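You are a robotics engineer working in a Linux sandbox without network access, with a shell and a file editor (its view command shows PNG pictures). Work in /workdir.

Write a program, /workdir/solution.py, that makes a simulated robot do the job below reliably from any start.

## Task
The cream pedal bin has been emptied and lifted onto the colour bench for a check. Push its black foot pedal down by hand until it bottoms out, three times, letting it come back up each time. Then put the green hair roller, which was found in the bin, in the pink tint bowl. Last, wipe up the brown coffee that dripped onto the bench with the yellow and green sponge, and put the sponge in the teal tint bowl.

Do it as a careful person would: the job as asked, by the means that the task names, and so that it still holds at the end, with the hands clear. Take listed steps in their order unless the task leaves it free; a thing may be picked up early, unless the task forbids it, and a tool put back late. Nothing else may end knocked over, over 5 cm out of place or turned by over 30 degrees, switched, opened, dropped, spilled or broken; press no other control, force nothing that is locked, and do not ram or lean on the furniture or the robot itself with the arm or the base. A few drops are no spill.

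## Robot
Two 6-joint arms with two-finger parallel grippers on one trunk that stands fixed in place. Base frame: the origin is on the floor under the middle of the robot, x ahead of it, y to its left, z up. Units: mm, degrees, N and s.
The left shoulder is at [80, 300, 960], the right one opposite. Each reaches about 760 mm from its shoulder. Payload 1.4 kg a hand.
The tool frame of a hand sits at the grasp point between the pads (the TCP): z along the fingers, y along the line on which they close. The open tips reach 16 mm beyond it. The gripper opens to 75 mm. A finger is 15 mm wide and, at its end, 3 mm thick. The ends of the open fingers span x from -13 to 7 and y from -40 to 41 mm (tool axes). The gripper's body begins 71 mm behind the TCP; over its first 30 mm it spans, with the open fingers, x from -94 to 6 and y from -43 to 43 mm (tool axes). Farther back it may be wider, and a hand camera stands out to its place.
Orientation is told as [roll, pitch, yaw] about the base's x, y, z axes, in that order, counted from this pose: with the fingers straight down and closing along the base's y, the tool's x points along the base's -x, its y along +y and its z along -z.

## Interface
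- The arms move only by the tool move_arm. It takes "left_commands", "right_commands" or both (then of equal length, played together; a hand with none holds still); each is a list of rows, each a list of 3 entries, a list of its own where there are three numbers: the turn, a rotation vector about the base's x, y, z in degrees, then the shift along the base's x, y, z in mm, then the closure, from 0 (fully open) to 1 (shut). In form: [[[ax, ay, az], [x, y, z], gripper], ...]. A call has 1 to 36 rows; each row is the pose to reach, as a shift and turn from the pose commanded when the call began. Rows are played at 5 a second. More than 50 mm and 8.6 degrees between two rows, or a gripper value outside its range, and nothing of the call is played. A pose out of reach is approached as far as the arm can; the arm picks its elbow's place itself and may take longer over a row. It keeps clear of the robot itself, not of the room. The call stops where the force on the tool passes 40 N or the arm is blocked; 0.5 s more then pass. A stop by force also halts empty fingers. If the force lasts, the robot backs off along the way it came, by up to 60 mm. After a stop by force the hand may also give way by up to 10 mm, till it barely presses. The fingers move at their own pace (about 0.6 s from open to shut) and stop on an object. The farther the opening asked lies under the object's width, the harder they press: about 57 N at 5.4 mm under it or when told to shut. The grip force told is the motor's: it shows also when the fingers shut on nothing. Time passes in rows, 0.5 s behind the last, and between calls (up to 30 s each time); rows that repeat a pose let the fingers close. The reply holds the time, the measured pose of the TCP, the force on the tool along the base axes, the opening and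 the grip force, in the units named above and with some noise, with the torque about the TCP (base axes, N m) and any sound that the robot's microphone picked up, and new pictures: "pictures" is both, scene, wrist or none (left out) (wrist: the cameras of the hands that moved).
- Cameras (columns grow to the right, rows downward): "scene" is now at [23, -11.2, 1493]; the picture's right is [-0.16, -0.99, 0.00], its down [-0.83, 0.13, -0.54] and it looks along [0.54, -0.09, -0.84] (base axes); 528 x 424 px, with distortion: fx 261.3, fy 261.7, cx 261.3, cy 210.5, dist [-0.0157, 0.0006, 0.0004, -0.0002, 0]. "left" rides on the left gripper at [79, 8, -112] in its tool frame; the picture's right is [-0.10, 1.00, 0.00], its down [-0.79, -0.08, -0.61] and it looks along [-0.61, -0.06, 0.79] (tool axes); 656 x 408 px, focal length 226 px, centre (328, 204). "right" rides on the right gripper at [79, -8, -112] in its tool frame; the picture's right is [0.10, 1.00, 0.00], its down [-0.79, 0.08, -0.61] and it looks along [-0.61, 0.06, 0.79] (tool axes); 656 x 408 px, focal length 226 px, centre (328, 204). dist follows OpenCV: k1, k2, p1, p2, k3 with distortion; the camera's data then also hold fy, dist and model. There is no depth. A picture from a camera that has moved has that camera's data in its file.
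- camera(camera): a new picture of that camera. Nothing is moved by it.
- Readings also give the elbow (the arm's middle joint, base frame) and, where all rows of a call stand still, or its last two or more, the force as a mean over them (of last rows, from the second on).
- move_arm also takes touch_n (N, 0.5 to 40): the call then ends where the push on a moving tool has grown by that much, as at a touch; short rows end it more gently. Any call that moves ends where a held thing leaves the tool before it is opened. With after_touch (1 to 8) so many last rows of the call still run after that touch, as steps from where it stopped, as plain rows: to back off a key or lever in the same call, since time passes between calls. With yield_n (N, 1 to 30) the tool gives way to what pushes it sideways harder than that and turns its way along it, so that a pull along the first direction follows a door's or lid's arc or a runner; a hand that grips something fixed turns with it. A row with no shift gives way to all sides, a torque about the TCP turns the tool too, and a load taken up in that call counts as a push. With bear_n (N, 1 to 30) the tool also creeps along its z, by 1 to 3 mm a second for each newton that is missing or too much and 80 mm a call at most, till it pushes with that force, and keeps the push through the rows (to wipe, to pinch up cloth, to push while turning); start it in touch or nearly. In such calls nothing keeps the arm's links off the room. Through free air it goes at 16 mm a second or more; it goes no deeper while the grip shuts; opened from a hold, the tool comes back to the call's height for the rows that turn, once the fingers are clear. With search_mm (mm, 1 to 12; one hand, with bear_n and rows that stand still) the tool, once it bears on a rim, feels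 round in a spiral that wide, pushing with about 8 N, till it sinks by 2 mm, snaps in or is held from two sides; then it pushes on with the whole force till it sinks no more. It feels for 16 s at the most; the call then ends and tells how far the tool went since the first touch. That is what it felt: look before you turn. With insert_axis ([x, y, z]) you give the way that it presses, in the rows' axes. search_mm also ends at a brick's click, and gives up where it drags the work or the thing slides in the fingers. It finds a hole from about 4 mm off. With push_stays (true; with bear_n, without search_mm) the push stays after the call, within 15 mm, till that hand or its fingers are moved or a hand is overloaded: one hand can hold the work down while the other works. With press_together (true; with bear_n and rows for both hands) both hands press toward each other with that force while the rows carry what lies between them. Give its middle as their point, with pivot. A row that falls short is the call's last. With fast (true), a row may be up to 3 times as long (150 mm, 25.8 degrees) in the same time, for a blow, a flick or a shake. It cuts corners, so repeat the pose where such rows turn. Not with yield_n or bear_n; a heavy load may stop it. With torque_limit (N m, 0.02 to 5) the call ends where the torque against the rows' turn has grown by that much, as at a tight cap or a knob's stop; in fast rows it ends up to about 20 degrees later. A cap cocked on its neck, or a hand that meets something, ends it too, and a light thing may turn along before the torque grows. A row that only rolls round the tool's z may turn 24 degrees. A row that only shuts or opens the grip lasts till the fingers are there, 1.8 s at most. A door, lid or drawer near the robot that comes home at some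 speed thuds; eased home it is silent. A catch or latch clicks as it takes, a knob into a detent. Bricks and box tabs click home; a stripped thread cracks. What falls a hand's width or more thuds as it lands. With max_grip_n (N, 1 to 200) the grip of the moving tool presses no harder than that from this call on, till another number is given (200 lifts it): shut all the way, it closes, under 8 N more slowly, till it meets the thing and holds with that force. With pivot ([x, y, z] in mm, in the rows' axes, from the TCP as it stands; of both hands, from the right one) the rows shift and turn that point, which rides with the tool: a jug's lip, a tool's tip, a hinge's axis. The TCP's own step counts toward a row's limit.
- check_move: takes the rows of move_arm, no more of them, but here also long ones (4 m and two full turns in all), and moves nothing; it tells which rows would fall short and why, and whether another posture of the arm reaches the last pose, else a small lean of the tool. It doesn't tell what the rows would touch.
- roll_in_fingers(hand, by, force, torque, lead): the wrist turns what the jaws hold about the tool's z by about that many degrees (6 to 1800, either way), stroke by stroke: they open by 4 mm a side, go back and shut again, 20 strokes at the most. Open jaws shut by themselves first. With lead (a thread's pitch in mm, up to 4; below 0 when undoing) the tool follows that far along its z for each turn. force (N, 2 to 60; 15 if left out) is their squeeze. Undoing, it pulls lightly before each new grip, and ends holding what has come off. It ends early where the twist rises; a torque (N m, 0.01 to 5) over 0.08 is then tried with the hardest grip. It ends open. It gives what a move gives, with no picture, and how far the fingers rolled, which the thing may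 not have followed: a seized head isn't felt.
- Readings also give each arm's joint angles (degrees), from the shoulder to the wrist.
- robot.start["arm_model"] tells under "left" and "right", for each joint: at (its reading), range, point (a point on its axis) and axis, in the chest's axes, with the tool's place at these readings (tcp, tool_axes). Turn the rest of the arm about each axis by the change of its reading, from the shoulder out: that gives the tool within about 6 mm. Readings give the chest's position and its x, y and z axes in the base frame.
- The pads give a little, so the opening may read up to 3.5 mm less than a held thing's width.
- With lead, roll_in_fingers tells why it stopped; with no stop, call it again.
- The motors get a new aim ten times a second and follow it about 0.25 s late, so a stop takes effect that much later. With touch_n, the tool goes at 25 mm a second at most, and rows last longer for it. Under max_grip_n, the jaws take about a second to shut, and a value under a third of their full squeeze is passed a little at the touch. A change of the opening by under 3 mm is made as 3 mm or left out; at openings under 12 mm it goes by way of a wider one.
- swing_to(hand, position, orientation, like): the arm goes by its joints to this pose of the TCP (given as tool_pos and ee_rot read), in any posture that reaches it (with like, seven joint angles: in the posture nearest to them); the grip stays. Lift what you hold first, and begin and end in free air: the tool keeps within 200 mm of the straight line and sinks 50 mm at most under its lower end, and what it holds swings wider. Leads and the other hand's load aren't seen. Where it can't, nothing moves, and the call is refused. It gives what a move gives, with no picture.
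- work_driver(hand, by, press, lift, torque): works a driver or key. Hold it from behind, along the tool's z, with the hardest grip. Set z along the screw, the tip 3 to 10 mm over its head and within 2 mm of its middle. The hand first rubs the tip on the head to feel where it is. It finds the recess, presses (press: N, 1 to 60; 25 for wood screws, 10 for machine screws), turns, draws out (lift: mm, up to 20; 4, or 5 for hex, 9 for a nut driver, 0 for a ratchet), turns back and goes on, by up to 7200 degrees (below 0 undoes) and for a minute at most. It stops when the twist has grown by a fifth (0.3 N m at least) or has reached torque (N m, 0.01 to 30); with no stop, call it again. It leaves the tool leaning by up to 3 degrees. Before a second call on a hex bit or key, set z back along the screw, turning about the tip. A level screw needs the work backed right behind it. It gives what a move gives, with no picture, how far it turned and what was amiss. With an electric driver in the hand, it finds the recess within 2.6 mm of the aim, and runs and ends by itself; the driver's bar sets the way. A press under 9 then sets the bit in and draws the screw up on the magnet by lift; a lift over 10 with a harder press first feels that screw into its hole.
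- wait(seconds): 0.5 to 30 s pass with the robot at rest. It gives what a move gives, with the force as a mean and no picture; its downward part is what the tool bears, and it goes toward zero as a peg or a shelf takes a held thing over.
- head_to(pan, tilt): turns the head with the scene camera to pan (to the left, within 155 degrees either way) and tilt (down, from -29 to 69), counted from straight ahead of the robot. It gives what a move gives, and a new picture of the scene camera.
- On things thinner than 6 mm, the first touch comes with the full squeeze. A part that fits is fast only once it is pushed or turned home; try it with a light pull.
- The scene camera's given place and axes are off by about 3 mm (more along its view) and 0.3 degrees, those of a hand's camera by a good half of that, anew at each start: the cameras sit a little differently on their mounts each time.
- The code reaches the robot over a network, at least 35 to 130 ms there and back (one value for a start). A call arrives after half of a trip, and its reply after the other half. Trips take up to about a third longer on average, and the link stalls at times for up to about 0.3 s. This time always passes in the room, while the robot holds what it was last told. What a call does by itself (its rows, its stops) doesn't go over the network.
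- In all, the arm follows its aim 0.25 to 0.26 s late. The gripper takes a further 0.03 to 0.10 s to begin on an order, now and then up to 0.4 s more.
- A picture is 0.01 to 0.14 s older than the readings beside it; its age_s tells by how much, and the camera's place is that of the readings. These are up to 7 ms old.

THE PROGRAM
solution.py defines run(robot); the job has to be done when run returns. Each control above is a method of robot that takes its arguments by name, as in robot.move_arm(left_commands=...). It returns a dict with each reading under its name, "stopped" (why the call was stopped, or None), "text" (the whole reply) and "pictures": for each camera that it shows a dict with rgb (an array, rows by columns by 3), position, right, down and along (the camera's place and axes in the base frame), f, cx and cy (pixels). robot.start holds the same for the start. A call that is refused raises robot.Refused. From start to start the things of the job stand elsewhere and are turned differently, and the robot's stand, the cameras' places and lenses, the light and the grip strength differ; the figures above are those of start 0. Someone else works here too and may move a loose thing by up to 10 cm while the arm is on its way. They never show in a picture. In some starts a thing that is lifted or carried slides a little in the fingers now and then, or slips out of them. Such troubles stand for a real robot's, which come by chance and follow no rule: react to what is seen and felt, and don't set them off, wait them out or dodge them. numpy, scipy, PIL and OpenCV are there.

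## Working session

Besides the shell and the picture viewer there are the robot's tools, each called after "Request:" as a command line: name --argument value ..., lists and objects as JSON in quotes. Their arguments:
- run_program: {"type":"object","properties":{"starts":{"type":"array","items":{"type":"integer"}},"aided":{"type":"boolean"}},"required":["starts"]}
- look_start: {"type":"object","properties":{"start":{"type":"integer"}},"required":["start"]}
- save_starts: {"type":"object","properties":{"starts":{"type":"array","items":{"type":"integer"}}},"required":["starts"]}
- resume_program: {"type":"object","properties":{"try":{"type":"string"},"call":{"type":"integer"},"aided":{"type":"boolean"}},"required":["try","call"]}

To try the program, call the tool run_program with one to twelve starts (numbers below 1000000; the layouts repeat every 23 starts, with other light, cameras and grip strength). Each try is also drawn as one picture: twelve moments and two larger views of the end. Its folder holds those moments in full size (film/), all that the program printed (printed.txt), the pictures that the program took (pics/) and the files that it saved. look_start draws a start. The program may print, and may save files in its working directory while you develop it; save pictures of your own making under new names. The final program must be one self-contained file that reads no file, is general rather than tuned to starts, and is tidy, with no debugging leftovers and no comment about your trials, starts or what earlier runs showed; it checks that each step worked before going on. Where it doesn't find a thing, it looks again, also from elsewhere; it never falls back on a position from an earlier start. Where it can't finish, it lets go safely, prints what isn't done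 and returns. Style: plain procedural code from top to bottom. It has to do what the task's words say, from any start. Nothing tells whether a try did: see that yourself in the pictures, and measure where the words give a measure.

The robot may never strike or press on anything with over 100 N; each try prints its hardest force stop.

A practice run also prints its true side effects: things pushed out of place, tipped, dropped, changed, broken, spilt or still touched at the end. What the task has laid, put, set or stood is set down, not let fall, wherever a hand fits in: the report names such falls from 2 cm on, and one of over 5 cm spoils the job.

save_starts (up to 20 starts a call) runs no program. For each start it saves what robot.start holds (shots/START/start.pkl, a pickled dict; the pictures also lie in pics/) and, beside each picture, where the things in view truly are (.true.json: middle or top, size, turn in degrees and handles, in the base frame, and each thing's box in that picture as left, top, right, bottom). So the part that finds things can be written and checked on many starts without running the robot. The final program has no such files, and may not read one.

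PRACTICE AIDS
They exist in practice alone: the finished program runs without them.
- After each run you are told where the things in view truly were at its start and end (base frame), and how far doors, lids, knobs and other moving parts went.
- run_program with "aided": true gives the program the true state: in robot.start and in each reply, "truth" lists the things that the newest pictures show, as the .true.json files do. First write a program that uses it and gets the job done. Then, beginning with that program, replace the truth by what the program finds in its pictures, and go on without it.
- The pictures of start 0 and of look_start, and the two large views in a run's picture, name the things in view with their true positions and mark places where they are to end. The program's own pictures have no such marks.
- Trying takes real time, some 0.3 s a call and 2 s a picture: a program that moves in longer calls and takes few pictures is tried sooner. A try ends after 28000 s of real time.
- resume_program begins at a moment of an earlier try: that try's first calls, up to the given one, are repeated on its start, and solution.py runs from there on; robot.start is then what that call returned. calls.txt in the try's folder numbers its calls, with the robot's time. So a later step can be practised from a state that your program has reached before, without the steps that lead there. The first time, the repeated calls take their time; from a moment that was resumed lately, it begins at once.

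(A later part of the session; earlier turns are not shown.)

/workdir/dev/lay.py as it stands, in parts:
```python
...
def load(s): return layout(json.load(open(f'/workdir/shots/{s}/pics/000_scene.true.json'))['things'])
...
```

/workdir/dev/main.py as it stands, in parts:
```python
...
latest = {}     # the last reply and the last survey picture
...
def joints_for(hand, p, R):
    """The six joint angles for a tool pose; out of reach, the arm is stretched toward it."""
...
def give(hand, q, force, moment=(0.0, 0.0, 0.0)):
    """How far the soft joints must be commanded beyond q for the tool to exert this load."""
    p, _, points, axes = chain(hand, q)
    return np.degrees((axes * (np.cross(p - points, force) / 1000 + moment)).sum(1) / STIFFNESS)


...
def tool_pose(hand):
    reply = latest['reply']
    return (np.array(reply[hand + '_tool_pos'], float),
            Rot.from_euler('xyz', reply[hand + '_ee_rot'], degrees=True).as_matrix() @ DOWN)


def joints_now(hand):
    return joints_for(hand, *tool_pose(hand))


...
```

View /workdir/runs/007_start0/film.png

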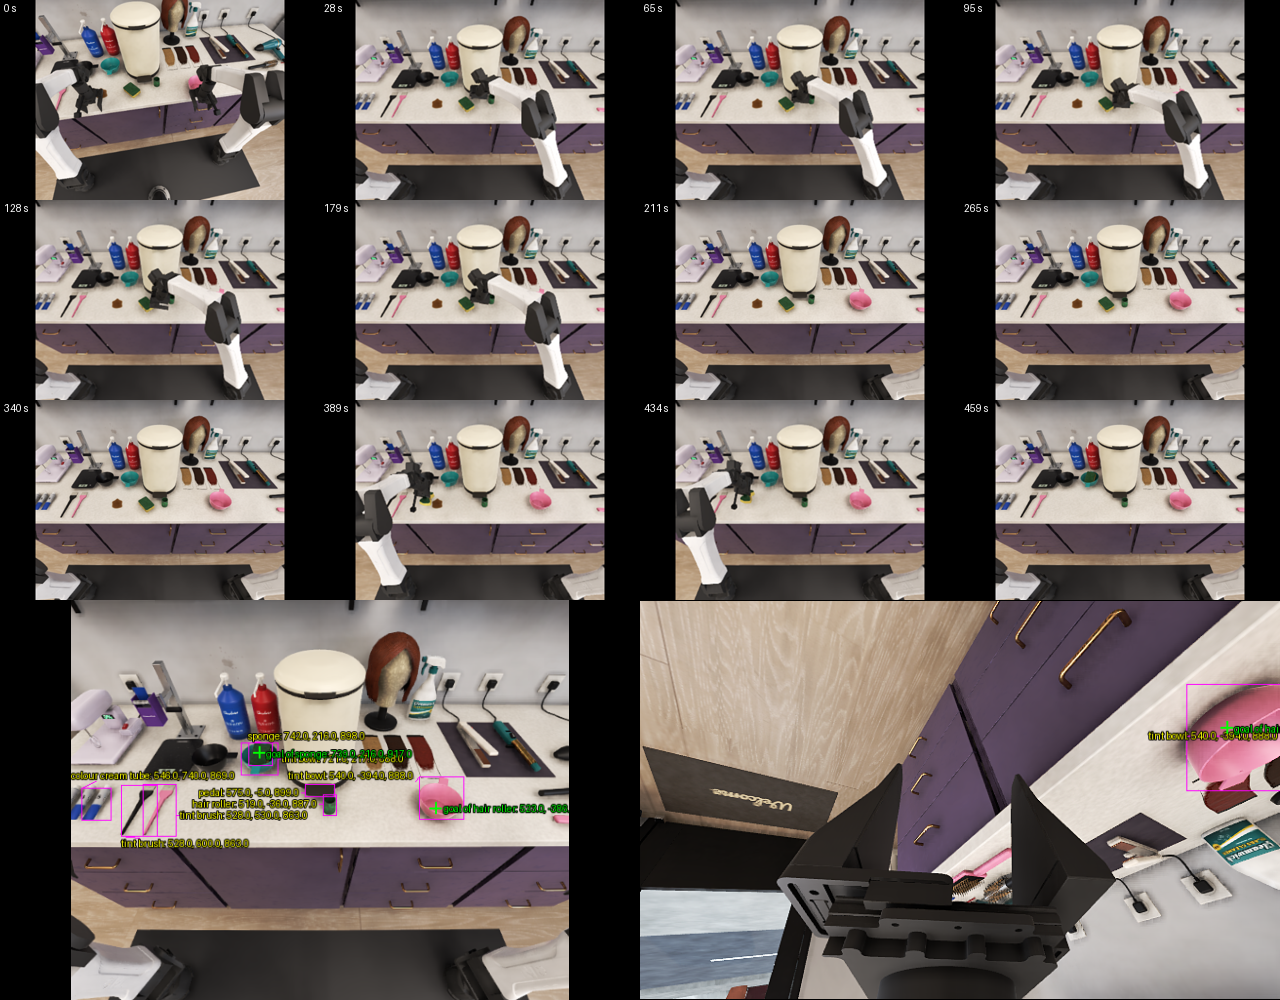

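```bash
cd /workdir && export OMP_NUM_THREADS=1 && python3 - <<'E'
import pickle,numpy as np
L=pickle.load(open('runs/007_start0/log.pkl','rb'))
for i in (10,11,12,13,14,15,16,17,18,19,20):
    n,k,r,W,A=L[i]
    print('-----',i,n,{a:(b if 'commands' not in a else (len(b),np.round(b[-1][0],1),np.round(b[-1][1],1),b[-1][2])) for a,b in k.items()})
    print('\n'.join(l for l in r['text'].splitlines() if not l.startswith('left') and not l.startswith('chest') and not l.startswith('head'))[:900])
print(L[17][2].keys())
E
```

```text
----- 10 move_arm {'right_commands': (3, array([ 0.8, -1.3,  5.5]), array([37.8, -1.2, -0.8]), 1.0)}
time: 23.4
right_tool_pos: [555.0, -10.7, 969.3]
right_ee_rot: [-33.2, -17.5, 100.2]
right_ft_force: [-9.2, -5.6, -2.6]
right_moment: [0.0, -0.04, -0.08]
right_opening: 0.3
right_grasp_force: 0.2
right_joint angles: [34.0, 40.8, 0.0, 59.7, 42.4, 89.5, -60.8]
right_elbow: [219.1, -192.0, 1160.0]
right joints allow a turn about the tool's z of: [180.0, -50.0]
----- 11 move_arm {'right_commands': (3, array([ 0.1, -0.2,  0. ]), array([ -0.3,   0.3, -22.5]), 1.0)}
time: 24.5
right_tool_pos: [556.5, -11.9, 947.2]
right_ee_rot: [-33.2, -17.3, 100.5]
right_ft_force: [-0.1, 1.0, 0.9]
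right_moment: [-0.04, 0.09, -0.02]
right_opening: 0.3
right_grasp_force: 0.0
right_joint angles: [33.8, 40.9, 0.0, 64.4, 37.7, 89.3, -61.3]
right_elbow: [220.0, -192.8, 1158.9]
right joints allow a turn about the tool's z of: [180.0, -50.0]
----- 12 move_arm {'right_commands': (4, array([-1.1,  2.5, -0.1]), array([ -8. ,  -3.1, -24.9]), 1.0)}
time: 25.9
right_tool_pos: [549.8, -14.4, 927.3]
right_ee_rot: [-31.3, -16.9, 100.1]
right_ft_force: [1.4, 0.6, 3.1]
right_moment: [-0.1, 0.05, -0.01]
right_opening: 0.3
right_grasp_force: 0.1
right_joint angles: [33.8, 41.1, 0.0, 67.7, 36.1, 89.0, -61.2]
right_elbow: [221.1, -192.1, 1158.9]
right joints allow a turn about the tool's z of: [180.0, -50.0]
----- 13 move_arm {'right_commands': (9, array([-5.2, 10.9, -0.3]), array([-35.9, -18.6, -66. ]), 1.0)}
time: 28.2
right_tool_pos: [548.7, -14.1, 923.1]
right_ee_rot: [-31.1, -17.1, 99.8]
right_ft_force: [-0.8, 1.1, 14.0]
right_moment: [-0.07, 0.05, 0.03]
right_opening: 0.0
right_grasp_force: 0.0
right_joint angles: [33.9, 41.0, 0.0, 68.8, 35.1, 88.9, -60.8]
right_elbow: [220.0, -192.0, 1159.0]
right joints allow a turn about the tool's z of: [180.0, -50.0]
----- 14 move_arm {'right_commands': (6, array([-3.3,  6.8, -0.4]), array([-25.8, -13.8, -34. ]), 1.0)}
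time: 30.1
right_tool_pos: [546.2, -14.2, 907.8]
right_ee_rot: [-29.7, -16.5, 99.5]
right_ft_force: [0.1, -0.3, 15.4]
right_moment: [-0.1, 0.04, 0.04]
right_opening: 0.0
right_grasp_force: 0.0
right_joint angles: [34.0, 42.2, 0.0, 69.5, 34.6, 88.9, -60.8]
right_elbow: [224.0, -190.0, 1155.0]
right joints allow a turn about the tool's z of: [180.0, -50.0]
----- 15 move_arm {'right_commands': (7, array([-3.3,  6.7, -0.5]), array([-29.8, -16.5, -40.2]), 1.0)}
time: 32.1
right_tool_pos: [544.6, -15.0, 887.1]
right_ee_rot: [-29.3, -16.5, 99.5]
right_ft_force: [-1.8, 0.1, 19.0]
right_moment: [-0.11, -0.07, -0.09]
right_opening: 0.0
right_grasp_force: 0.1
right_joint angles: [34.0, 43.0, 0.0, 72.7, 31.0, 88.7, -60.8]
right_elbow: [226.1, -188.1, 1153.1]
right joints allow a turn about the tool's z of: [180.0, -50.0]
heard: click
----- 16 move_arm {'right_commands': (7, array([-3.4,  6.7, -0.6]), array([-33.3, -18.8, -40.1]), 1.0)}
time: 34.0
right_tool_pos: [542.5, -15.0, 878.9]
right_ee_rot: [-29.4, -16.5, 99.7]
right_ft_force: [-0.7, 1.2, 28.1]
right_moment: [-0.07, -0.12, -0.02]
right_opening: 0.0
right_grasp_force: 0.1
right_joint angles: [34.1, 43.0, 0.0, 74.8, 28.9, 88.8, -60.8]
right_elbow: [226.1, -188.1, 1153.1]
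right joints allow a turn about the tool's z of: [180.0, -60.0]
----- 17 move_arm {'right_commands': (6, array([-3.4,  6.6, -0.7]), array([-32.4, -18.2, -23.4]), 1.0)}
time: 36.3
right_tool_pos: [553.8, -10.3, 898.0]
right_ee_rot: [-34.6, -16.7, 100.9]
right_ft_force: [-10.7, -4.9, 5.2]
right_moment: [0.0, -0.37, -0.01]
right_opening: 0.0
right_grasp_force: 0.1
right_joint angles: [34.4, 41.4, 0.0, 75.6, 25.0, 90.5, -61.4]
right_elbow: [220.0, -190.0, 1157.9]
right joints allow a turn about the tool's z of: [180.0, -50.0]
stops so far: 1
stopped in row 6 (right hand): the arm was blocked (hand on something outside); the commanded pose is now the measured one
----- 18 move_arm {'right_commands': (2, array([-3.9,  6.8, -1.3]), array([-21.4, -17.2,  -5.4]), 1.0)}
time: 37.2
right_tool_pos: [528.3, -25.2, 882.3]
right_ee_rot: [-25.0, -14.1, 97.8]
right_ft_force: [-1.2, 0.5, 1.8]
right_moment: [0.02, 0.02, -0.01]
right_opening: 0.0
right_grasp_force: 0.2
right_joint angles: [34.3, 42.7, 0.0, 72.4, 36.4, 89.5, -60.3]
right_elbow: [223.9, -187.9, 1154.0]
right joints allow a turn about the tool's z of: [180.0, -50.0]
stops so far: 1
----- 19 move_arm {'right_commands': (27, array([ 0.3, -0.4,  0.1]), array([ 0.9, -0.8, 52.9]), 1.0)}
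time: 43.2
right_tool_pos: [519.5, -33.1, 912.1]
right_ee_rot: [-21.3, -12.7, 96.6]
right_ft_force: [-0.2, -0.4, -2.0]
right_moment: [0.03, -0.04, 0.02]
right_opening: 0.3
right_grasp_force: 0.0
right_joint angles: [34.0, 42.3, 0.0, 65.0, 48.1, 89.1, -60.1]
right_elbow: [223.9, -190.1, 1155.0]
right joints allow a turn about the tool's z of: [180.0, -50.0]
heard: thud
stops so far: 1
----- 20 move_arm {'right_commands': (3, array([ 0.4, -0.7, -0. ]), array([ 2.1,  1.4, 16.9]), 1.0)}
time: 44.5
right_tool_pos: [523.4, -31.1, 934.5]
right_ee_rot: [-22.6, -13.3, 96.7]
right_ft_force: [3.5, 2.4, 0.4]
right_moment: [-0.05, 0.04, -0.01]
right_opening: 0.3
right_grasp_force: 0.0
right_joint angles: [34.0, 42.0, 0.0, 60.8, 51.2, 89.3, -59.9]
right_elbow: [223.2, -189.9, 1156.1]
right joints allow a turn about the tool's z of: [180.0, -50.0]
stops so far: 1
dict_keys(['stopped', 'text', 'time', 'left_tool_pos', 'left_ee_rot', 'left_ft_force', 'left_moment', 'left_opening', 'left_grasp_force', 'left_joint angles', 'left_elbow', 'right_tool_pos', 'right_ee_rot', 'right_ft_force', 'right_moment', 'right_opening', 'right_grasp_force', 'right_joint angles', 'right_elbow', "right joints allow a turn about the tool's z of", 'chest position', 'chest axes', 'head pan, tilt', 'stops so far', 'stopped in row 6 (right hand)', 'truth', 'pictures'])
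```

```bash
cd /workdir && cat runs/007_start2/printed.txt | cut -c1-240 | head -150
```

```text
      T 1 1.6 hair roller [524.0, -250.0, 887.0] 0
      T 1 1.6 sponge [500.0, 162.0, 876.0] None
   press plan 24.8735727399578 left (0, 0, 30, -85)
   sight bin overlap 0.87 error [ -8.7  -6.7 -10.4  -1.2  -3.1   2.8] dyaw -3.3
   push 10.0 travel 7.0 [ -8.30845402   3.18305179 -14.46724016] [0.5, -1.4, 12.2] 
   push 15.0 travel 19.2 [-10.40845402   3.98305179 -26.66724016] [-0.7, 0.3, 14.7] 
      call 15 32.1 ['heard: click']
   push 20.0 travel 40.4 [-11.70845402   5.68305179 -47.86724016] [0.3, -0.9, 18.8] heard: click
   push 25.0 travel 47.2 [-13.30845402   6.68305179 -54.66724016] [-1.3, 1.2, 27.7] 
left arm stopped: stopped in row 5 (left hand): the arm was blocked (hand on something outside); the commanded pose is now the measured one
   push 30.0 travel 33.8 [ -3.80845402   1.48305179 -41.26724016] [-4.9, 2.9, 0.3] 
      call 19 43.9 ['heard: thud']
left arm stopped: stopped in row 19 (left hand): the force on the tool passed its limit at 42 N (the readings are from after the stop); the commanded pose is now the measured one
   push 20.0 travel 11.2 [-42.30845402  28.08305179 -54.26724016] [-1.8, 1.1, 2.6] 
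   press plan 24.873119877951346 left (0, 0, 30, -85)
   sight bin overlap 0.86 error [ -8.2  -7.2 -11.7  -1.   -3.7   3.4] dyaw -3.4
      call 45 97.3 ['heard: click']
   push 20.0 travel 37.0 [-20.34655788  15.82382617 -48.12436235] [2.6, -1.9, 18.0] heard: click
   push 25.0 travel 45.1 [-22.34655788  17.22382617 -56.22436235] [-2.4, 0.1, 32.9] 
left arm stopped: stopped in row 5 (left hand): the force on the tool passed its limit at 43 N (the readings are from after the stop); the commanded pose is now the measured one
   push 30.0 travel 32.2 [-12.94655788  11.92382617 -43.32436235] [-5.9, 3.5, 1.6] 
      call 49 108.7 ['heard: thud']
   push 20.0 travel 28.7 [-54.74655788  34.62382617 -65.22436235] [-7.8, 2.0, 33.9] 
   press plan 24.790252886771235 left (0, 0, 30, -85)
   sight bin overlap 0.84 error [-4.6 -9.6 -6.8  1.2 -2.   4.7] dyaw -5.2
left arm stopped: stopped in row 19 (left hand): the force on the tool passed its limit at 43 N (the readings are from after the stop); the commanded pose is now the measured one
   push 20.0 travel 11.7 [-47.72134479  31.85068687 -51.18586295] [-1.9, -0.7, 3.1] 
   press plan 24.855315635637268 left (0, 0, 30, -85)
   sight bin overlap 0.90 error [ -9.8  -5.  -12.9  -1.7  -4.2   2.3] dyaw -3.0
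      call 92 205.8 ['heard: click']
   push 20.0 travel 36.9 [-19.51737392   4.40362556 -47.31090471] [2.5, -1.6, 15.3] heard: click
   push 25.0 travel 46.6 [-23.21737392   5.60362556 -57.01090471] [0.2, 0.8, 30.3] 
left arm stopped: stopped in row 6 (left hand): the force on the tool passed its limit at 40 N (the readings are from after the stop); the commanded pose is now the measured one
   push 30.0 travel 33.4 [-13.31737392   3.00362556 -43.81090471] [-6.5, 4.6, 2.7] 
      call 96 217.5 ['heard: thud']
   grip plan {'score': np.float64(18.0), 'gap': np.float64(37.677321701263665), 'hand': 'right', 'p': array([ 520.31719057, -247.99078587,  893.        ]), 'heading': np.float64(6.446260364964947), 'tilt': 30, 'slide': 0, 'lean': 0}
   sight roller overlap 0.94 error [ 0.4  2.3 -0.9 -0.8  2.3 -0. ] dyaw -0.0
   sight roller overlap 0.95 error [ 1.9  3.3 -1.8 -1.   3.4 -0.1] dyaw 0.0
   sight roller overlap 0.94 error [-1.8  1.7 -0.2  0.5 -2.1 -0.3] dyaw 0.1
   miss [0.5 0.3 0.9]
      T 111 242.8 hair roller [524.0, -251.0, 888.0] 0
      T 112 244.9 hair roller [522.0, -251.0, 954.0] 1
   bowl plan (0, 0, 0, 52, 89)
      T 113 247.8 hair roller [459.0, -401.0, 971.0] 1
      T 114 None hair roller [459.0, -401.0, 970.0] 1
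   sight pink bowl overlap 0.93 error [-2.7  5.3  4.5 -0.3  0.   0. ] dyaw 0.3
      T 115 249.8 hair roller [506.0, -418.0, 961.0] 2
      T 116 None hair roller [506.0, -419.0, 961.0] 2
   sight pink bowl overlap 0.96 error [ 0.5  6.9  2.5 -0.6  4.   1.2] dyaw -0.2
      T 117 252.0 hair roller [500.0, -419.0, 901.0] 5
      T 118 252.8 hair roller [503.0, -419.0, 904.0] 6
      T 119 254.8 hair roller [503.0, -419.0, 894.0] 6
      T 120 256.7 hair roller [505.0, -419.0, 891.0] 0
   lies_in roller 1.0 1510.7097601229377
   grip plan {'score': np.float64(16.884785532802702), 'gap': np.float64(34.69515492759155), 'hand': 'left', 'p': array([495.01968121, 165.28276072, 884.        ]), 'heading': np.float64(305.61943552659443), 'tilt': 40, 'slide': 0, 'lean': 
   sight sponge overlap 0.93 error [-4.1  2.5  2.2 -2.9 -0.5  1.5] dyaw -0.8
      T 129 272.9 sponge [503.0, 156.0, 877.0] None
      T 130 273.9 sponge [505.0, 144.0, 876.0] None
      T 131 274.9 sponge [507.0, 138.0, 876.0] None
   sight sponge overlap 0.91 error [-16.4  20.2   2.9  -3.3   0.   11. ] dyaw -5.1
   grip plan {'score': np.float64(16.523240322389615), 'gap': np.float64(34.69515492759133), 'hand': 'left', 'p': array([502.73380069, 141.34506531, 884.        ]), 'heading': np.float64(291.059390156539), 'tilt': 40, 'slide': 0, 'lean': 0}
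   sight sponge overlap 0.92 error [-3.9  3.1  0.4 -2.4 -0.2  1.5] dyaw -1.2
      T 139 290.0 sponge [511.0, 131.0, 876.0] None
      T 140 290.8 sponge [512.0, 125.0, 876.0] None
      T 141 291.8 sponge [514.0, 116.0, 876.0] None
      T 142 292.9 sponge [516.0, 101.0, 876.0] None
   sight sponge overlap 0.92 error [-15.5  34.4   1.7  -2.7   0.7   5.9] dyaw -2.0
      T 144 294.5 sponge [515.0, 101.0, 876.0] None
   grip plan {'score': np.float64(14.972344438768388), 'gap': np.float64(20.577146896519217), 'hand': 'left', 'p': array([511.19035033, 104.11404767, 884.        ]), 'heading': np.float64(285.6098951377767), 'tilt': 45, 'slide': 0, 'lean': 
   sight sponge overlap 0.92 error [-2.7  5.9  3.3  2.5  1.2  0.6] dyaw -0.1
   sight sponge overlap 0.92 error [-8.5  7.7  1.2  0.6 -0.   2. ] dyaw -0.7
   sight sponge overlap 0.93 error [-11.   11.9   0.5   1.1  -0.5   1.1] dyaw 0.1
   miss [-102.    50.3    7.2]
   grip plan {'score': np.float64(14.976453005470338), 'gap': np.float64(20.922669729946815), 'hand': 'left', 'p': array([511.26960743, 104.09947   , 884.        ]), 'heading': np.float64(285.7489660485413), 'tilt': 45, 'slide': 0, 'lean': 
left arm stopped: stopped in row 18 (left hand): the force on the tool passed its limit at 43 N (the readings are from after the stop); the commanded pose is now the measured one
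   grip plan {'score': np.float64(14.977062485060465), 'gap': np.float64(21.018579080246294), 'hand': 'left', 'p': array([511.21267965, 104.42555468, 884.        ]), 'heading': np.float64(285.8014903830996), 'tilt': 45, 'slide': 0, 'lean': 
   sight sponge overlap 0.94 error [-6.6  1.4  3.5 -1.8  1.2  1.9] dyaw -1.2
      T 172 336.2 sponge [517.0, 100.0, 877.0] None
      T 173 337.0 sponge [517.0, 101.0, 877.0] None
      T 174 337.8 sponge [518.0, 102.0, 878.0] None
      T 175 338.8 sponge [518.0, 102.0, 876.0] None
   sight sponge overlap 0.94 error [-11.7   0.7   4.8  -2.4   0.7   0.6] dyaw -0.2
      T 177 340.6 sponge [528.0, 102.0, 885.0] None
      T 178 341.4 sponge [532.0, 103.0, 887.0] None
      T 179 342.3 sponge [534.0, 104.0, 888.0] None
      T 180 343.1 sponge [534.0, 106.0, 888.0] None
      T 181 None sponge [534.0, 106.0, 889.0] None
   sight sponge overlap 0.91 error [-26.5   3.5 -23.1   8.5 -38.2  -3.1] dyaw 0.6
      T 182 345.3 sponge [518.0, 102.0, 876.0] None
   grip plan {'score': np.float64(14.970978756811592), 'gap': np.float64(19.9273827170723), 'hand': 'left', 'p': array([513.54821649, 105.40303142, 884.        ]), 'heading': np.float64(285.8106487353316), 'tilt': 45, 'slide': 0, 'lean': 0}
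   sight sponge overlap 0.93 error [-7.2  1.5  3.3 -1.5  1.5  1.7] dyaw -0.9
      T 187 357.5 sponge [519.0, 101.0, 877.0] None
      T 188 358.3 sponge [521.0, 101.0, 878.0] None
      T 189 359.1 sponge [520.0, 102.0, 877.0] None
      T 190 359.9 sponge [519.0, 102.0, 876.0] None
   sight sponge overlap 0.94 error [-9.8  1.2  5.2 -2.4  0.7  2.2] dyaw -1.0
      T 192 361.7 sponge [534.0, 102.0, 888.0] None
      T 193 362.6 sponge [536.0, 103.0, 889.0] None
      T 194 363.4 sponge [540.0, 105.0, 891.0] None
      T 195 364.2 sponge [537.0, 106.0, 890.0] None
   sight sponge overlap 0.89 error [-27.9   6.6 -23.2   8.1 -40.8  -1.4] dyaw 1.0
      T 197 366.3 sponge [518.0, 102.0, 876.0] None
   grip plan {'score': np.float64(14.923943971981533), 'gap': np.float64(18.285420299928287), 'hand': 'left', 'p': array([514.00808817, 105.13062798, 884.        ]), 'heading': np.float64(284.2348196147618), 'tilt': 45, 'slide': 0, 'lean': 
   sight sponge overlap 0.94 error [-6.9  1.   3.2 -1.8  1.1  2. ] dyaw -1.1
      T 202 379.1 sponge [521.0, 100.0, 878.0] None
      T 203 379.9 sponge [522.0, 101.0, 878.0] None
      T 205 381.5 sponge [524.0, 104.0, 879.0] None
   sight sponge overlap 0.93 error [-17.6  -2.3  -0.6  -0.9  -5.9   2. ] dyaw -1.1
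      T 207 383.4 sponge [534.0, 101.0, 884.0] None
      T 208 384.2 sponge [544.0, 103.0, 889.0] None
      T 209 385.0 sponge [547.0, 108.0, 892.0] None
      T 210 385.8 sponge [537.0, 108.0, 893.0] None
   sight sponge overlap 0.48 error [-36.   18.   -0.7  -9.7  10.7   8.1] dyaw -3.9
      T 212 387.8 sponge [532.0, 106.0, 893.0] None
      T 213 393.4 sponge [534.0, 107.0, 893.0] None
done: press the pedal three times
done: put the roller in the pink bowl
NOT DONE: wipe up the coffee
NOT DONE: put the sponge in the teal bowl
cpu 18
```

View /workdir/runs/007_start2/film.png

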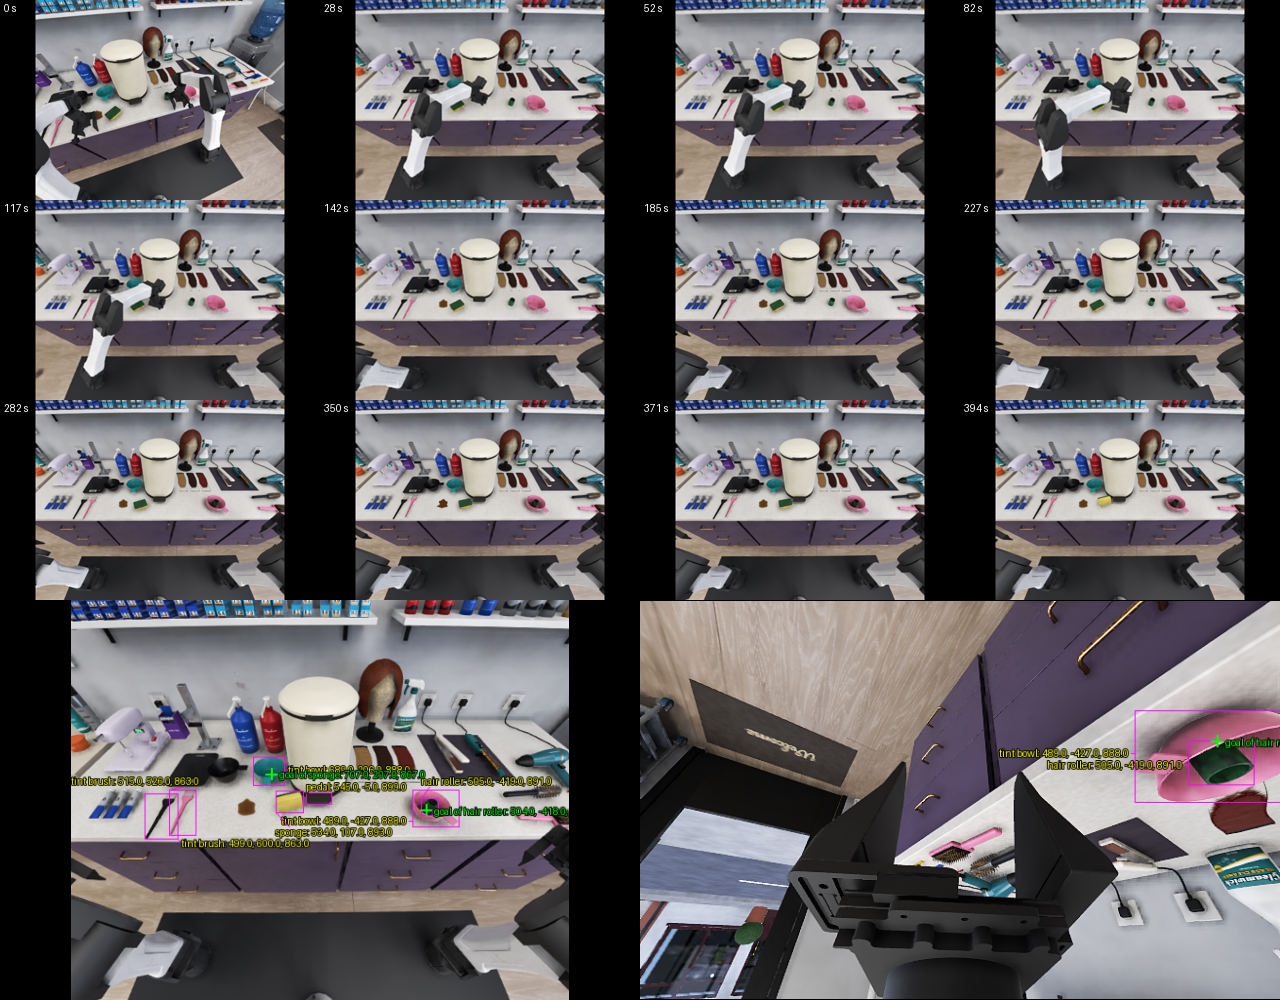

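```bash
cd /workdir && export OMP_NUM_THREADS=1 && cat > dev/aim.py <<'E'
import pickle,numpy as np,sys
sys.path.insert(0,'dev'); import main as M
np.set_printoptions(precision=2,suppress=True,linewidth=200)
from scipy.spatial.transform import Rotation as Rot
X={h:[] for h in M.SIDE}
for run in sys.argv[1:]:
    L=pickle.load(open(f'runs/{run}/log.pkl','rb'))
    M.latest['reply']=L[0][2]
    cmd={h:M.tool_pose(h) for h in M.SIDE}; ok={h:True for h in M.SIDE}
    for i,(n,k,r,W,A) in enumerate(L):
        if n!='move_arm': continue
        M.latest['reply']=r
        for h in M.SIDE:
            if h+'_commands' not in k: continue
            row=k[h+'_commands'][-1]; p,R=cmd[h]
            cmd[h]=(p+row[1],Rot.from_rotvec(row[0],degrees=True).as_matrix()@R)
            if r['stopped']: ok[h]=False
            if ok[h]:
                q=M.joints_now(h); a=M.joints_for(h,*cmd[h])
                g=-M.give(h,q,r[h+'_ft_force'],r[h+'_moment'])
                X[h].append(np.r_[a-q,g])
                if len(sys.argv)==2: print(i,h,a-q,g,a-q-g)
D=np.array(X['left']+X['right'])
for j in range(6):
    A=np.c_[D[:,6+j],np.ones(len(D))]; c=np.linalg.lstsq(A,D[:,j],rcond=None)[0]
    print(j,c,'res',np.std(D[:,j]-A@c).round(2),'raw',np.std(D[:,j]).round(2), np.abs(D[:,j]-A@c).max().round(2))
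E
python3 dev/aim.py 007_start0
```

```text
1 left [ 0.07 -1.08 -0.18 -0.03 -0.    0.03] [-0.08 -1.15 -1.39 -3.59 -0.41  0.27] [ 0.15  0.07  1.21  3.56  0.41 -0.24]
2 left [ 0.23 -0.3   0.59 -0.49 -0.31 -0.31] [-0.14  0.16  0.71  3.92 -0.64 -0.03] [ 0.38 -0.46 -0.11 -4.42  0.32 -0.29]
3 right [-0.04 -0.72  0.11 -0.18  0.    0.04] [ 0.22 -0.03  0.58  4.77  0.91 -0.17] [-0.26 -0.69 -0.47 -4.95 -0.91  0.21]
4 right [-0.3  -0.28 -0.33  0.    0.17 -0.09] [-0.12  0.04  0.37  2.23 -0.35 -0.05] [-0.19 -0.32 -0.69 -2.23  0.51 -0.04]
7 right [-0.11  0.76 -0.59  0.15 -0.27  0.34] [  0.69  -1.15  -2.36 -14.14   1.43   2.24] [-0.8   1.91  1.77 14.29 -1.7  -1.9 ]
9 right [-0.01  0.36 -0.19  0.04 -0.05 -0.02] [ 0.06  0.22  0.21  0.75  0.43 -0.24] [-0.07  0.14 -0.4  -0.71 -0.48  0.22]
10 right [-0.39  0.81 -0.93  0.64  0.46  0.61] [  0.15  -0.99  -2.3  -15.11   0.88   2.72] [-0.54  1.81  1.36 15.74 -0.42 -2.12]
11 right [-0.13  0.38  0.01 -0.16  0.26  0.06] [-0.39  0.31  0.26  0.69 -0.8   0.06] [ 0.25  0.07 -0.26 -0.85  1.06 -0.  ]
12 right [-0.09  1.   -0.31  0.4   0.14 -0.26] [ 0.09  1.26  1.07  3.57  0.95 -0.86] [-0.18 -0.25 -1.39 -3.17 -0.8   0.6 ]
13 right [-0.15  4.61  3.02  5.25  1.5  -0.97] [-0.61  5.77  3.91  9.65  1.12 -1.89] [ 0.46 -1.16 -0.89 -4.4   0.38  0.92]
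14 right [-0.29  5.62  4.49  8.72  2.38 -1.63] [ 0.1   6.32  4.21 10.07  3.22 -2.36] [-0.39 -0.7   0.28 -1.35 -0.84  0.72]
15 right [-0.25  7.6   5.07 13.2   3.03 -2.37] [-0.36  7.77  4.95 11.22  3.34 -1.92] [ 0.11 -0.18  0.13  1.98 -0.31 -0.44]
16 right [-0.37 10.89  7.26 15.15  3.91 -3.12] [-0.58 11.63  7.78 19.9   4.2  -3.67] [ 0.21 -0.74 -0.52 -4.75 -0.3   0.55]
209 left [-0.56 -0.26  1.24 -0.44  0.79  0.44] [ -0.93  -0.8   -1.77 -11.65  -0.92   2.12] [ 0.37  0.55  3.01 11.21  1.71 -1.68]
211 left [ 0.21 -1.21  1.18 -0.95 -0.37 -0.53] [-0.06 -0.19 -0.67 -4.51 -0.17  0.71] [ 0.27 -1.02  1.85  3.56 -0.2  -1.24]
213 left [ 0.07  0.52  0.71 -0.37  0.29 -0.23] [ 0.41  0.66  0.47  0.94  0.53 -0.29] [-0.34 -0.14  0.24 -1.31 -0.24  0.05]
214 left [ 0.15  0.34  0.69 -0.23  0.36 -0.38] [ 0.08  0.56  0.12 -1.24  0.09  0.01] [ 0.08 -0.22  0.57  1.01  0.27 -0.39]
216 left [ 0.13  0.08  1.07 -0.09  0.14 -0.19] [ 0.44  1.21  1.16  4.03  0.22 -0.83] [-0.31 -1.13 -0.09 -4.11 -0.08  0.64]
217 left [-0.02 -1.08  0.83 -0.86  0.11 -0.26] [ 0.46 -0.36  0.83  8.97  1.04 -1.27] [-0.49 -0.71 -0.   -9.83 -0.93  1.  ]
218 left [ 0.08 -1.06  1.11 -1.18 -0.39 -0.32] [ 0.04  0.44  1.16  6.37  0.06 -0.32] [ 0.04 -1.5  -0.05 -7.54 -0.46  0.  ]
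219 left [ 0.2   0.47  0.41 -0.42 -0.42 -0.3 ] [-0.02  0.96  0.84  2.09 -0.35  0.26] [ 0.22 -0.49 -0.43 -2.51 -0.07 -0.55]
220 left [ 0.22  1.15  1.47  1.21 -0.33 -0.2 ] [-0.22  1.94  1.56  4.06 -0.61  0.18] [ 0.44 -0.78 -0.09 -2.85  0.28 -0.37]
221 left [-0.69  1.54  1.32  2.78 -2.26  0.76] [-0.82  1.84  1.93  6.61 -2.67  0.66] [ 0.13 -0.3  -0.61 -3.82  0.41  0.11]
222 left [ 1.62  1.85  1.21  2.04  2.98 -1.83] [ 1.24  1.47  0.28 -2.78  3.97 -1.5 ] [ 0.38  0.38  0.93  4.82 -0.99 -0.33]
223 left [ 0.35 -0.75 -0.25 -0.52 -0.47 -0.38] [ 0.12 -1.39 -2.05 -9.32  0.34 -0.24] [ 0.22  0.65  1.8   8.8  -0.81 -0.14]
224 left [ 0.48 -0.43  0.1  -0.67 -0.25 -0.06] [ 0.59 -0.06  0.62  3.91  1.73 -0.28] [-0.11 -0.37 -0.52 -4.58 -1.98  0.22]
226 left [ 0.22  0.32 -0.31 -0.02 -0.55 -0.68] [  0.14  -0.58  -1.79 -10.37   0.29  -0.61] [ 0.08  0.9   1.47 10.35 -0.84 -0.07]
227 left [ 0.11  0.59  0.23 -0.43 -0.63 -0.46] [-0.36  0.89  1.37  5.91 -1.05  0.09] [ 0.47 -0.3  -1.14 -6.34  0.42 -0.54]
228 left [ 0.01  1.47  1.28  1.   -0.34 -0.18] [ 0.05  1.35  0.94  1.9   0.08 -0.37] [-0.04  0.12  0.34 -0.89 -0.42  0.18]
229 left [-0.84  0.97  1.87  2.76 -2.28  0.72] [-1.01  1.23  0.94  2.55 -3.01  1.06] [ 0.17 -0.26  0.93  0.21  0.74 -0.34]
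230 left [ 1.43  1.72  1.4   1.84  2.97 -1.65] [ 1.62  2.06  1.82  5.53  4.87 -2.08] [-0.2  -0.34 -0.43 -3.7  -1.9   0.43]
231 left [ 0.01 -1.57  0.78 -0.73 -0.39 -0.11] [ 0.13 -0.52  0.2   3.68  0.06  0.04] [-0.12 -1.06  0.57 -4.41 -0.45 -0.15]
232 left [ 0.5  -1.18  1.41 -1.53 -0.29 -0.24] [ 0.38  0.67  2.14 11.28  1.26  0.23] [  0.12  -1.85  -0.74 -12.81  -1.55  -0.47]
234 left [-0.09  0.19  1.08 -1.63 -0.15 -0.39] [-0.12  1.06  1.71  9.22 -0.17 -0.15] [  0.03  -0.87  -0.63 -10.85   0.02  -0.24]
236 left [ 0.21  0.42  0.62 -1.01 -0.41 -0.39] [ 0.44  1.04  1.31  7.37  0.27 -0.47] [-0.23 -0.62 -0.7  -8.38 -0.68  0.08]
237 left [ 0.21  0.28  0.99 -1.03 -0.51 -0.13] [ 0.25  0.41  0.2   0.28  0.28 -0.5 ] [-0.04 -0.14  0.8  -1.31 -0.79  0.36]
239 left [ 0.11 -1.25  0.95 -0.93  0.22  0.41] [-0.16 -0.04  1.43  8.56 -0.63  0.47] [ 0.27 -1.21 -0.48 -9.49  0.85 -0.05]
240 left [ 0.29 -1.62  1.46 -1.59 -0.14  0.28] [ 0.61 -1.5  -0.31  0.99  1.14  0.06] [-0.32 -0.12  1.77 -2.59 -1.28  0.23]
241 left [ 0.13  0.95  0.55 -0.94 -0.37 -0.13] [ 0.46  1.    1.32  5.87  0.68 -0.12] [-0.33 -0.05 -0.77 -6.81 -1.05 -0.01]
242 left [ 0.17  1.    0.46 -0.89 -0.4  -0.14] [-0.37  0.44  0.39  1.65 -0.73  0.12] [ 0.53  0.56  0.07 -2.54  0.33 -0.26]
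243 left [ 0.04 -1.23  0.34 -0.71 -0.05  0.  ] [-0.12 -0.19  0.24  1.82 -0.16 -0.1 ] [ 0.16 -1.04  0.1  -2.53  0.11  0.11]
244 left [-0.05 -1.17  0.55 -0.37 -0.15 -0.01] [-0.08 -0.35  1.1   8.92 -0.77  0.23] [ 0.03 -0.82 -0.55 -9.29  0.62 -0.24]
245 left [ 0.09 -0.15  0.42 -0.57 -0.09  0.01] [  0.26  -1.44  -2.5  -15.1    0.85  -0.04] [-0.17  1.29  2.92 14.53 -0.94  0.05]
246 left [ 0.19 -0.53  0.75 -0.32  0.1  -0.28] [ 0.22  0.18  0.8   4.72  1.   -0.27] [-0.03 -0.7  -0.05 -5.04 -0.9  -0.01]
0 [0.68 0.03] res 0.25 raw 0.42 0.74
1 [ 0.91 -0.19] res 0.74 raw 2.36 2.0
2 [0.66 0.49] res 0.79 raw 1.47 1.91
3 [0.2  0.38] res 3.13 raw 3.45 10.84
4 [ 0.67 -0.15] res 0.6 raw 1.2 1.56
5 [ 0.56 -0.21] res 0.4 raw 0.75 1.07
```

```bash
cd /workdir && export OMP_NUM_THREADS=1 && ls runs/007_start0 runs/004_start0; python3 - <<'E'
import pickle,numpy as np
L=pickle.load(open('runs/007_start0/log.pkl','rb'))
for i in range(10,24):
    n,k,r,W,A=L[i]
    print(i,n,[(t['name'],t.get('centre'),t.get('angle'),t.get('turned'),t.get('now')) for t in r.get('truth') or [] if 'pedal' in t['name']])
print([t for t in L[15][2]['truth'] if 'pedal' in t['name']])
E
cat runs/005_start0/printed.txt | cut -c1-200 | head -70
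```

```text
runs/004_start0:
calls.txt
film
film.png
log.pkl
pics
printed.txt
solution.py

runs/007_start0:
calls.txt
film
film.png
log.pkl
pics
printed.txt
solution.py
10 move_arm [('pedal', [575.0, -5.0, 899.0], None, None, -0.0), ('pedal bin', [725.0, -5.0, 1032.0], None, None, None), ('pedal bin lid', [724.0, -5.0, 1223.0], None, None, -0.0)]
11 move_arm [('pedal', [575.0, -5.0, 899.0], None, None, -0.0), ('pedal bin', [725.0, -5.0, 1032.0], None, None, None), ('pedal bin lid', [724.0, -5.0, 1223.0], None, None, -0.0)]
12 move_arm [('pedal', [575.0, -5.0, 899.0], None, None, 0.0), ('pedal bin', [725.0, -5.0, 1032.0], None, None, None), ('pedal bin lid', [724.0, -5.0, 1223.0], None, None, -0.0)]
13 move_arm [('pedal', [575.0, -5.0, 899.0], None, None, 0.0), ('pedal bin', [725.0, -5.0, 1032.0], None, None, None), ('pedal bin lid', [724.0, -5.0, 1224.0], None, None, 0.3)]
14 move_arm [('pedal', [575.0, -5.0, 887.0], None, None, 2.9), ('pedal bin', [725.0, -5.0, 1032.0], None, None, None), ('pedal bin lid', [748.0, -5.0, 1285.0], None, None, 30.3)]
15 move_arm [('pedal', [576.0, -5.0, 871.0], None, None, 6.5), ('pedal bin', [725.0, -5.0, 1032.0], None, None, None)]
16 move_arm [('pedal', [576.0, -5.0, 871.0], None, None, 6.5), ('pedal bin', [725.0, -5.0, 1032.0], None, None, None)]
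17 move_arm [('pedal', [576.0, -5.0, 872.0], None, None, 6.2), ('pedal bin', [725.0, -5.0, 1032.0], None, None, None)]
18 move_arm [('pedal', [575.0, -5.0, 899.0], None, None, -0.0), ('pedal bin', [725.0, -5.0, 1032.0], None, None, None)]
19 move_arm [('pedal', [575.0, -5.0, 899.0], None, None, -0.0), ('pedal bin', [725.0, -5.0, 1032.0], None, None, None), ('pedal bin lid', [724.0, -5.0, 1223.0], None, None, -0.0)]
20 move_arm [('pedal', [575.0, -5.0, 899.0], None, None, -0.0), ('pedal bin', [725.0, -5.0, 1032.0], None, None, None), ('pedal bin lid', [724.0, -5.0, 1223.0], None, None, -0.0)]
21 camera [('pedal', [575.0, -5.0, 899.0], None, None, -0.0), ('pedal bin', [725.0, -5.0, 1032.0], None, None, None), ('pedal bin lid', [724.0, -5.0, 1223.0], None, None, -0.0)]
22 move_arm [('pedal', [575.0, -5.0, 899.0], None, None, -0.0), ('pedal bin', [725.0, -5.0, 1032.0], None, None, None), ('pedal bin lid', [724.0, -5.0, 1223.0], None, None, -0.0)]
23 move_arm [('pedal', [575.0, -5.0, 899.0], None, None, -0.0), ('pedal bin', [725.0, -5.0, 1032.0], None, None, None), ('pedal bin lid', [724.0, -5.0, 1223.0], None, None, -0.0)]
[{'name': 'pedal', 'centre': [576.0, -5.0, 871.0], 'handles': [[573.0, -5.0, 876.0]], 'moves': 'turns', 'axis': [0.0, -1.0, 0.0], 'pivot': [820.0, -5.0, 896.0], 'now': 6.5, 'shut_open': [0.0, 6.0]}, {'name': 'pedal bin', 'centre': [725.0, -5.0, 1032.0], 'size': [250.0, 250.0, 345.0], 'yaw': -90.0, 'tilt': 0, 'foot_top_z': [860.0, 1205.0]}]
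go[367. 300. 995.] t 1.4 [367.7, 299.0, 989.6] [0.3, 0.8, -0.6] F [-0.6, 0.8, -4.4] open 74.9 0.1 lag [ 0.1 -0.9 -0.1  0.2 -0.  -0. ]  
go[ 200  540 1000] t 3.9 [199.2, 539.7, 1001.8] [0.4, -9.6, 60.0] F [2.9, 5.3, 2.8] open 74.9 0.0 lag [ 0.1 -0.3  0.7 -0.8 -0.4 -0.1]  
go[ 277. -302.  995.] t 5.3 [278.7, -300.7, 990.9] [-0.2, 0.3, 0.1] F [-1.1, -2.0, -2.6] open 74.9 0.2 lag [-0.3 -1.  -0.   0.4  0.   0.2]  
go[ 200 -540 1000] t 7.6 [197.7, -537.7, 996.6] [-0.2, -9.6, -59.8] F [-1.7, 5.1, -3.1] open 74.9 0.0 lag [ 0.   0.4 -1.2  0.4  0.2 -0.2]  
go[ 442.  -70. 1027.] t 14.0 [439.1, -70.3, 1028.0] [-31.0, -16.9, 94.5] F [-3.9, -3.5, -3.1] open 0.0 38.5 lag [-0.   0.6 -0.4 -0.2 -0.3  0.2]  
go[562. -10. 957.] t 15.8 [561.4, -9.2, 962.5] [-32.0, -17.1, 94.7] F [-7.8, -3.7, -0.7] open 0.0 38.4 lag [-0.1  1.1 -1.   0.8  0.   0.1]  
go[562. -10. 942.] t 16.5 [560.5, -9.7, 948.5] [-31.6, -16.8, 94.5] F [3.7, 3.3, 2.2] open 0.0 38.0 lag [-0.1  0.8 -0.1 -0.3  0.2  0.1]  
go[562. -10. 922.] t 17.9 [561.7, -9.4, 926.7] [-31.7, -16.9, 94.6] F [-4.4, -1.5, 1.2] open 0.0 38.0 lag [-0.   0.6 -0.3  0.2  0.1  0.1]  
F3[562. -10. 917.] t 19.5 [561.1, -8.3, 925.5] [-31.6, -16.9, 94.6] F [3.2, 2.8, 6.8] open 0.0 38.5 lag [-0.2  1.8  1.5  1.1  0.7 -0.2]  
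     [(0.0, [575.0, -5.0, 899.0], None)] [(None, [725.0, -5.0, 1032.0], 0)]
F6[562. -10. 917.] t 21.0 [560.3, -8.0, 924.1] [-31.7, -16.9, 94.7] F [3.2, 3.1, 8.5] open 0.0 38.2 lag [-0.3  3.2  1.5  3.8  1.4 -0.6]  
     [(0.0, [575.0, -5.0, 899.0], None)] [(None, [725.0, -5.0, 1032.0], 0)]
F9[562. -10. 917.] t 22.6 [560.3, -8.3, 923.1] [-31.4, -16.8, 94.6] F [1.5, 1.4, 12.3] open 0.0 38.3 lag [-0.2  4.1  2.7  5.3  1.9 -1. ]  
     [(0.0, [575.0, -5.0, 899.0], None)] [(None, [725.0, -5.0, 1032.0], 0)]
F12[562. -10. 917.] t 24.2 [559.1, -8.7, 921.4] [-31.1, -16.7, 94.6] F [-0.5, 0.3, 13.1] open 0.0 38.4 lag [-0.2  5.4  3.2  7.3  2.5 -1.4]  
     [(0.0, [575.0, -5.0, 899.0], None)] [(None, [725.0, -5.0, 1032.0], 0)]
F15[562. -10. 917.] t 25.7 [558.1, -9.0, 919.1] [-30.7, -16.5, 94.5] F [-1.7, 0.6, 15.4] open 0.0 38.4 lag [-0.3  6.4  4.   9.   3.1 -1.7]  
     [(0.3, [575.0, -5.0, 898.0], None)] [(None, [725.0, -5.0, 1032.0], 0)]
F18[562. -10. 917.] t 27.3 [557.6, -8.5, 906.6] [-29.7, -16.1, 94.3] F [-0.2, 0.5, 13.1] open 0.0 38.1 lag [-0.3  6.3  4.7 11.4  3.6 -2.1]  
     [(3.0, [575.0, -5.0, 886.0], None)] [(None, [725.0, -5.0, 1032.0], 0)]
F21[562. -10. 917.] t 28.9 [557.4, -8.3, 891.0] [-28.4, -16.0, 94.4] F [2.3, 2.3, 15.2] open 0.0 38.4 lag [-0.1  6.   5.1 14.1  3.4 -2.7]  ['heard: click']
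     [(6.5, [576.0, -5.0, 871.0], None)] [(None, [725.0, -5.0, 1032.0], 0)]
F24[562. -10. 917.] t 30.4 [555.3, -8.7, 887.6] [-27.9, -15.8, 94.4] F [2.0, 1.1, 17.1] open 0.0 38.8 lag [-0.1  7.2  5.5 16.1  3.9 -3.1]  
     [(6.5, [576.0, -5.0, 871.0], None)] [(None, [725.0, -5.0, 1032.0], 0)]
F27[562. -10. 917.] t 32.0 [555.1, -8.8, 886.6] [-27.6, -15.8, 94.4] F [-0.6, 0.4, 19.6] open 0.0 38.2 lag [-0.1  8.2  6.5 17.8  4.3 -3.5]  
     [(6.5, [576.0, -5.0, 871.0], None)] [(None, [725.0, -5.0, 1032.0], 0)]
F30[562. -10. 917.] t 33.6 [554.2, -8.4, 885.1] [-27.4, -15.7, 94.3] F [1.5, 1.6, 21.8] open 0.0 38.7 lag [-0.2  9.2  7.3 19.7  5.  -3.8]  
     [(6.5, [576.0, -5.0, 871.0], None)] [(None, [725.0, -5.0, 1032.0], 0)]
go[562. -10. 917.] t 38.3 [562.0, -9.0, 914.7] [-30.9, -16.6, 94.5] F [-1.8, -0.6, 1.3] open 0.0 38.7 lag [-0.  -0.4  0.4 -0.2 -0.1 -0. ]  
     [(2.9, [575.0, -5.0, 887.0], None)]
go[562. -10. 952.] t 40.3 [562.2, -9.6, 954.5] [-31.7, -16.9, 94.7] F [-4.4, -3.3, -1.8] open 0.0 38.4 lag [ 0.   0.6 -0.7  0.6 -0.  -0.1]  ['heard: thud']
     [(-0.0, [575.0, -5.0, 899.0], None)]
go[ 462.  -70. 1027.] t 41.9 [466.1, -67.1, 1024.8] [-31.2, -16.7, 94.7] F [5.7, 2.4, 3.5] open 74.5 0.1 lag [ 0.1 -1.   0.8  0.2 -0.2 -0.2]  
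go[ 505. -101.  995.] t 44.7 [502.5, -99.6, 996.5] [0.0, -35.1, 14.9] F [0.4, 0.6, -0.4] open 74.5 0.0 lag [-0.2  0.5 -0.5  0.1 -0.2 -0.3]  
[(None, [545.0, -81.0, 887.0], 0)]
go[535. -86. 950.] t 46.1 [530.1, -87.3, 952.6] [-0.1, -34.7, 14.9] F [-9.4, -3.1, -3.8] open 74.5 0.1 lag [-0.1  1.  -0.9 -0.4 -0.3 -0.4]  
[(None, [545.0, -81.0, 887.0], 0)]
go[545. -81. 895.] t 48.1 [545.2, -78.5, 903.4] [0.2, -35.7, 14.8] F [0.1, 0.0, 1.7] open 74.5 0.1 lag [-0.2  0.7  0.4 -0.4 -0.3 -0.3]  
[(None, [545.0, -81.0, 887.0], 0)]
go[545. -81. 895.] t 52.6 [545.6, -79.2, 900.3] [0.0, -35.8, 14.4] F [0.8, 0.6, 1.6] open 34.3 13.5 lag [-0.2  0.6 -0.1  0.3  0.2 -0. ]  
[(None, [545.0, -82.0, 888.0], 0)]
go[535. -86. 975.] t 54.4 [534.2, -84.9, 964.5] [-0.3, -33.9, 14.6] F [-1.9, -0.4, -3.4] open 34.3 13.3 lag [-0.2 -1.  -0.4  0.2  0.   0. ]  
[(None, [533.0, -87.0, 951.0], 2)]
go[ 471. -335.  980.] t 56.8 [469.8, -335.3, 976.5] [-0.1, -34.3, -4.9] F [3.6, -0.7, 1.4] open 34.3 13.2 lag [ 0.1 -0.5  0.  -0.3  0.1  0. ]  
[(None, [469.0, -334.0, 963.0], 1)]
go[ 471. -335.  930.] t 59.0 [470.3, -335.3, 935.2] [-0.1, -35.3, -4.9] F [-1.7, 0.6, 1.7] open 34.3 13.2 lag [ 0.   0.6  0.4 -0.7  0.1  0. ]  
[(None, [470.0, -334.0, 922.0], 2)]
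go[ 471. -335.  915.] t 60.1 [470.3, -335.2, 918.6] [-0.1, -35.3, -4.9] F [-0.8, 0.2, 2.0] open 34.3 13.2 lag [ 0.   0.5  0.1 -0.3  0.1  0. ]  
[(None, [470.0, -334.0, 905.0], 2)]
go[ 471. -335.  905.] t 61.3 [470.6, -334.9, 908.8] [-0.1, -35.3, -4.9] F [-0.6, 0.4, 1.4] open 34.3 13.4 lag [-0.   0.5  0.2 -0.4  0.2  0.1]  
[(None, [470.0, -334.0, 896.0], 2)]
go[ 471. -335.  895.] t 62.5 [474.8, -335.5, 905.0] [-0.1, -36.5, -4.9] F [-1.5, -0.7, 3.6] open 34.3 13.4 lag [ 0.   0.9  0.6 -0.1  0.1  0. ]  
[(None, [474.0, -334.0, 892.0], 2)]
go[ 471. -335.  885.] t 63.7 [480.4, -336.3, 903.5] [-0.1, -38.3, -4.9] F [-1.3, -0.2, 6.6] open 34.3 13.0 lag [0.1 1.7 1.  0.7 0.1 0. ]  
[(None, [480.0, -335.0, 892.0], 1)]
go[ 471. -335.  900.] t 64.8 [477.5, -335.8, 904.6] [-0.1, -37.3, -4.9] F [-1.3, -0.1, -0.6] open 34.3 13.4 lag [ 0.   0.4 -0.4  2.3  0.1  0. ]  
go[ 471. -335.  900.] t 66.4 [472.2, -335.5, 901.9] [0.0, -36.0, -4.9] F [1.0, -0.2, 0.6] open 56.3 0.1 lag [ 0.1  0.4 -0.5  1.1 -0.  -0. ]  
[(None, [477.0, -335.0, 891.0], 0)]
go[ 461. -335.  980.] t 68.2 [459.6, -333.7, 972.0] [0.0, -34.2, -4.8] F [-3.0, 0.3, -4.2] open 56.3 0.0 lag [-0.1 -0.6 -0.9  0.6  0.1  0.1]  
[(None, [477.0, -335.0, 891.0], 0)]
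go[ 200 -540 1000] t 71.1 [198.5, -538.6, 997.1] [-0.1, -9.6, -59.9] F [0.6, -0.5, -1.5] open 74.9 0.1 lag [ 0.1  0.1 -0.8  0.3  0.1 -0.2]  
```

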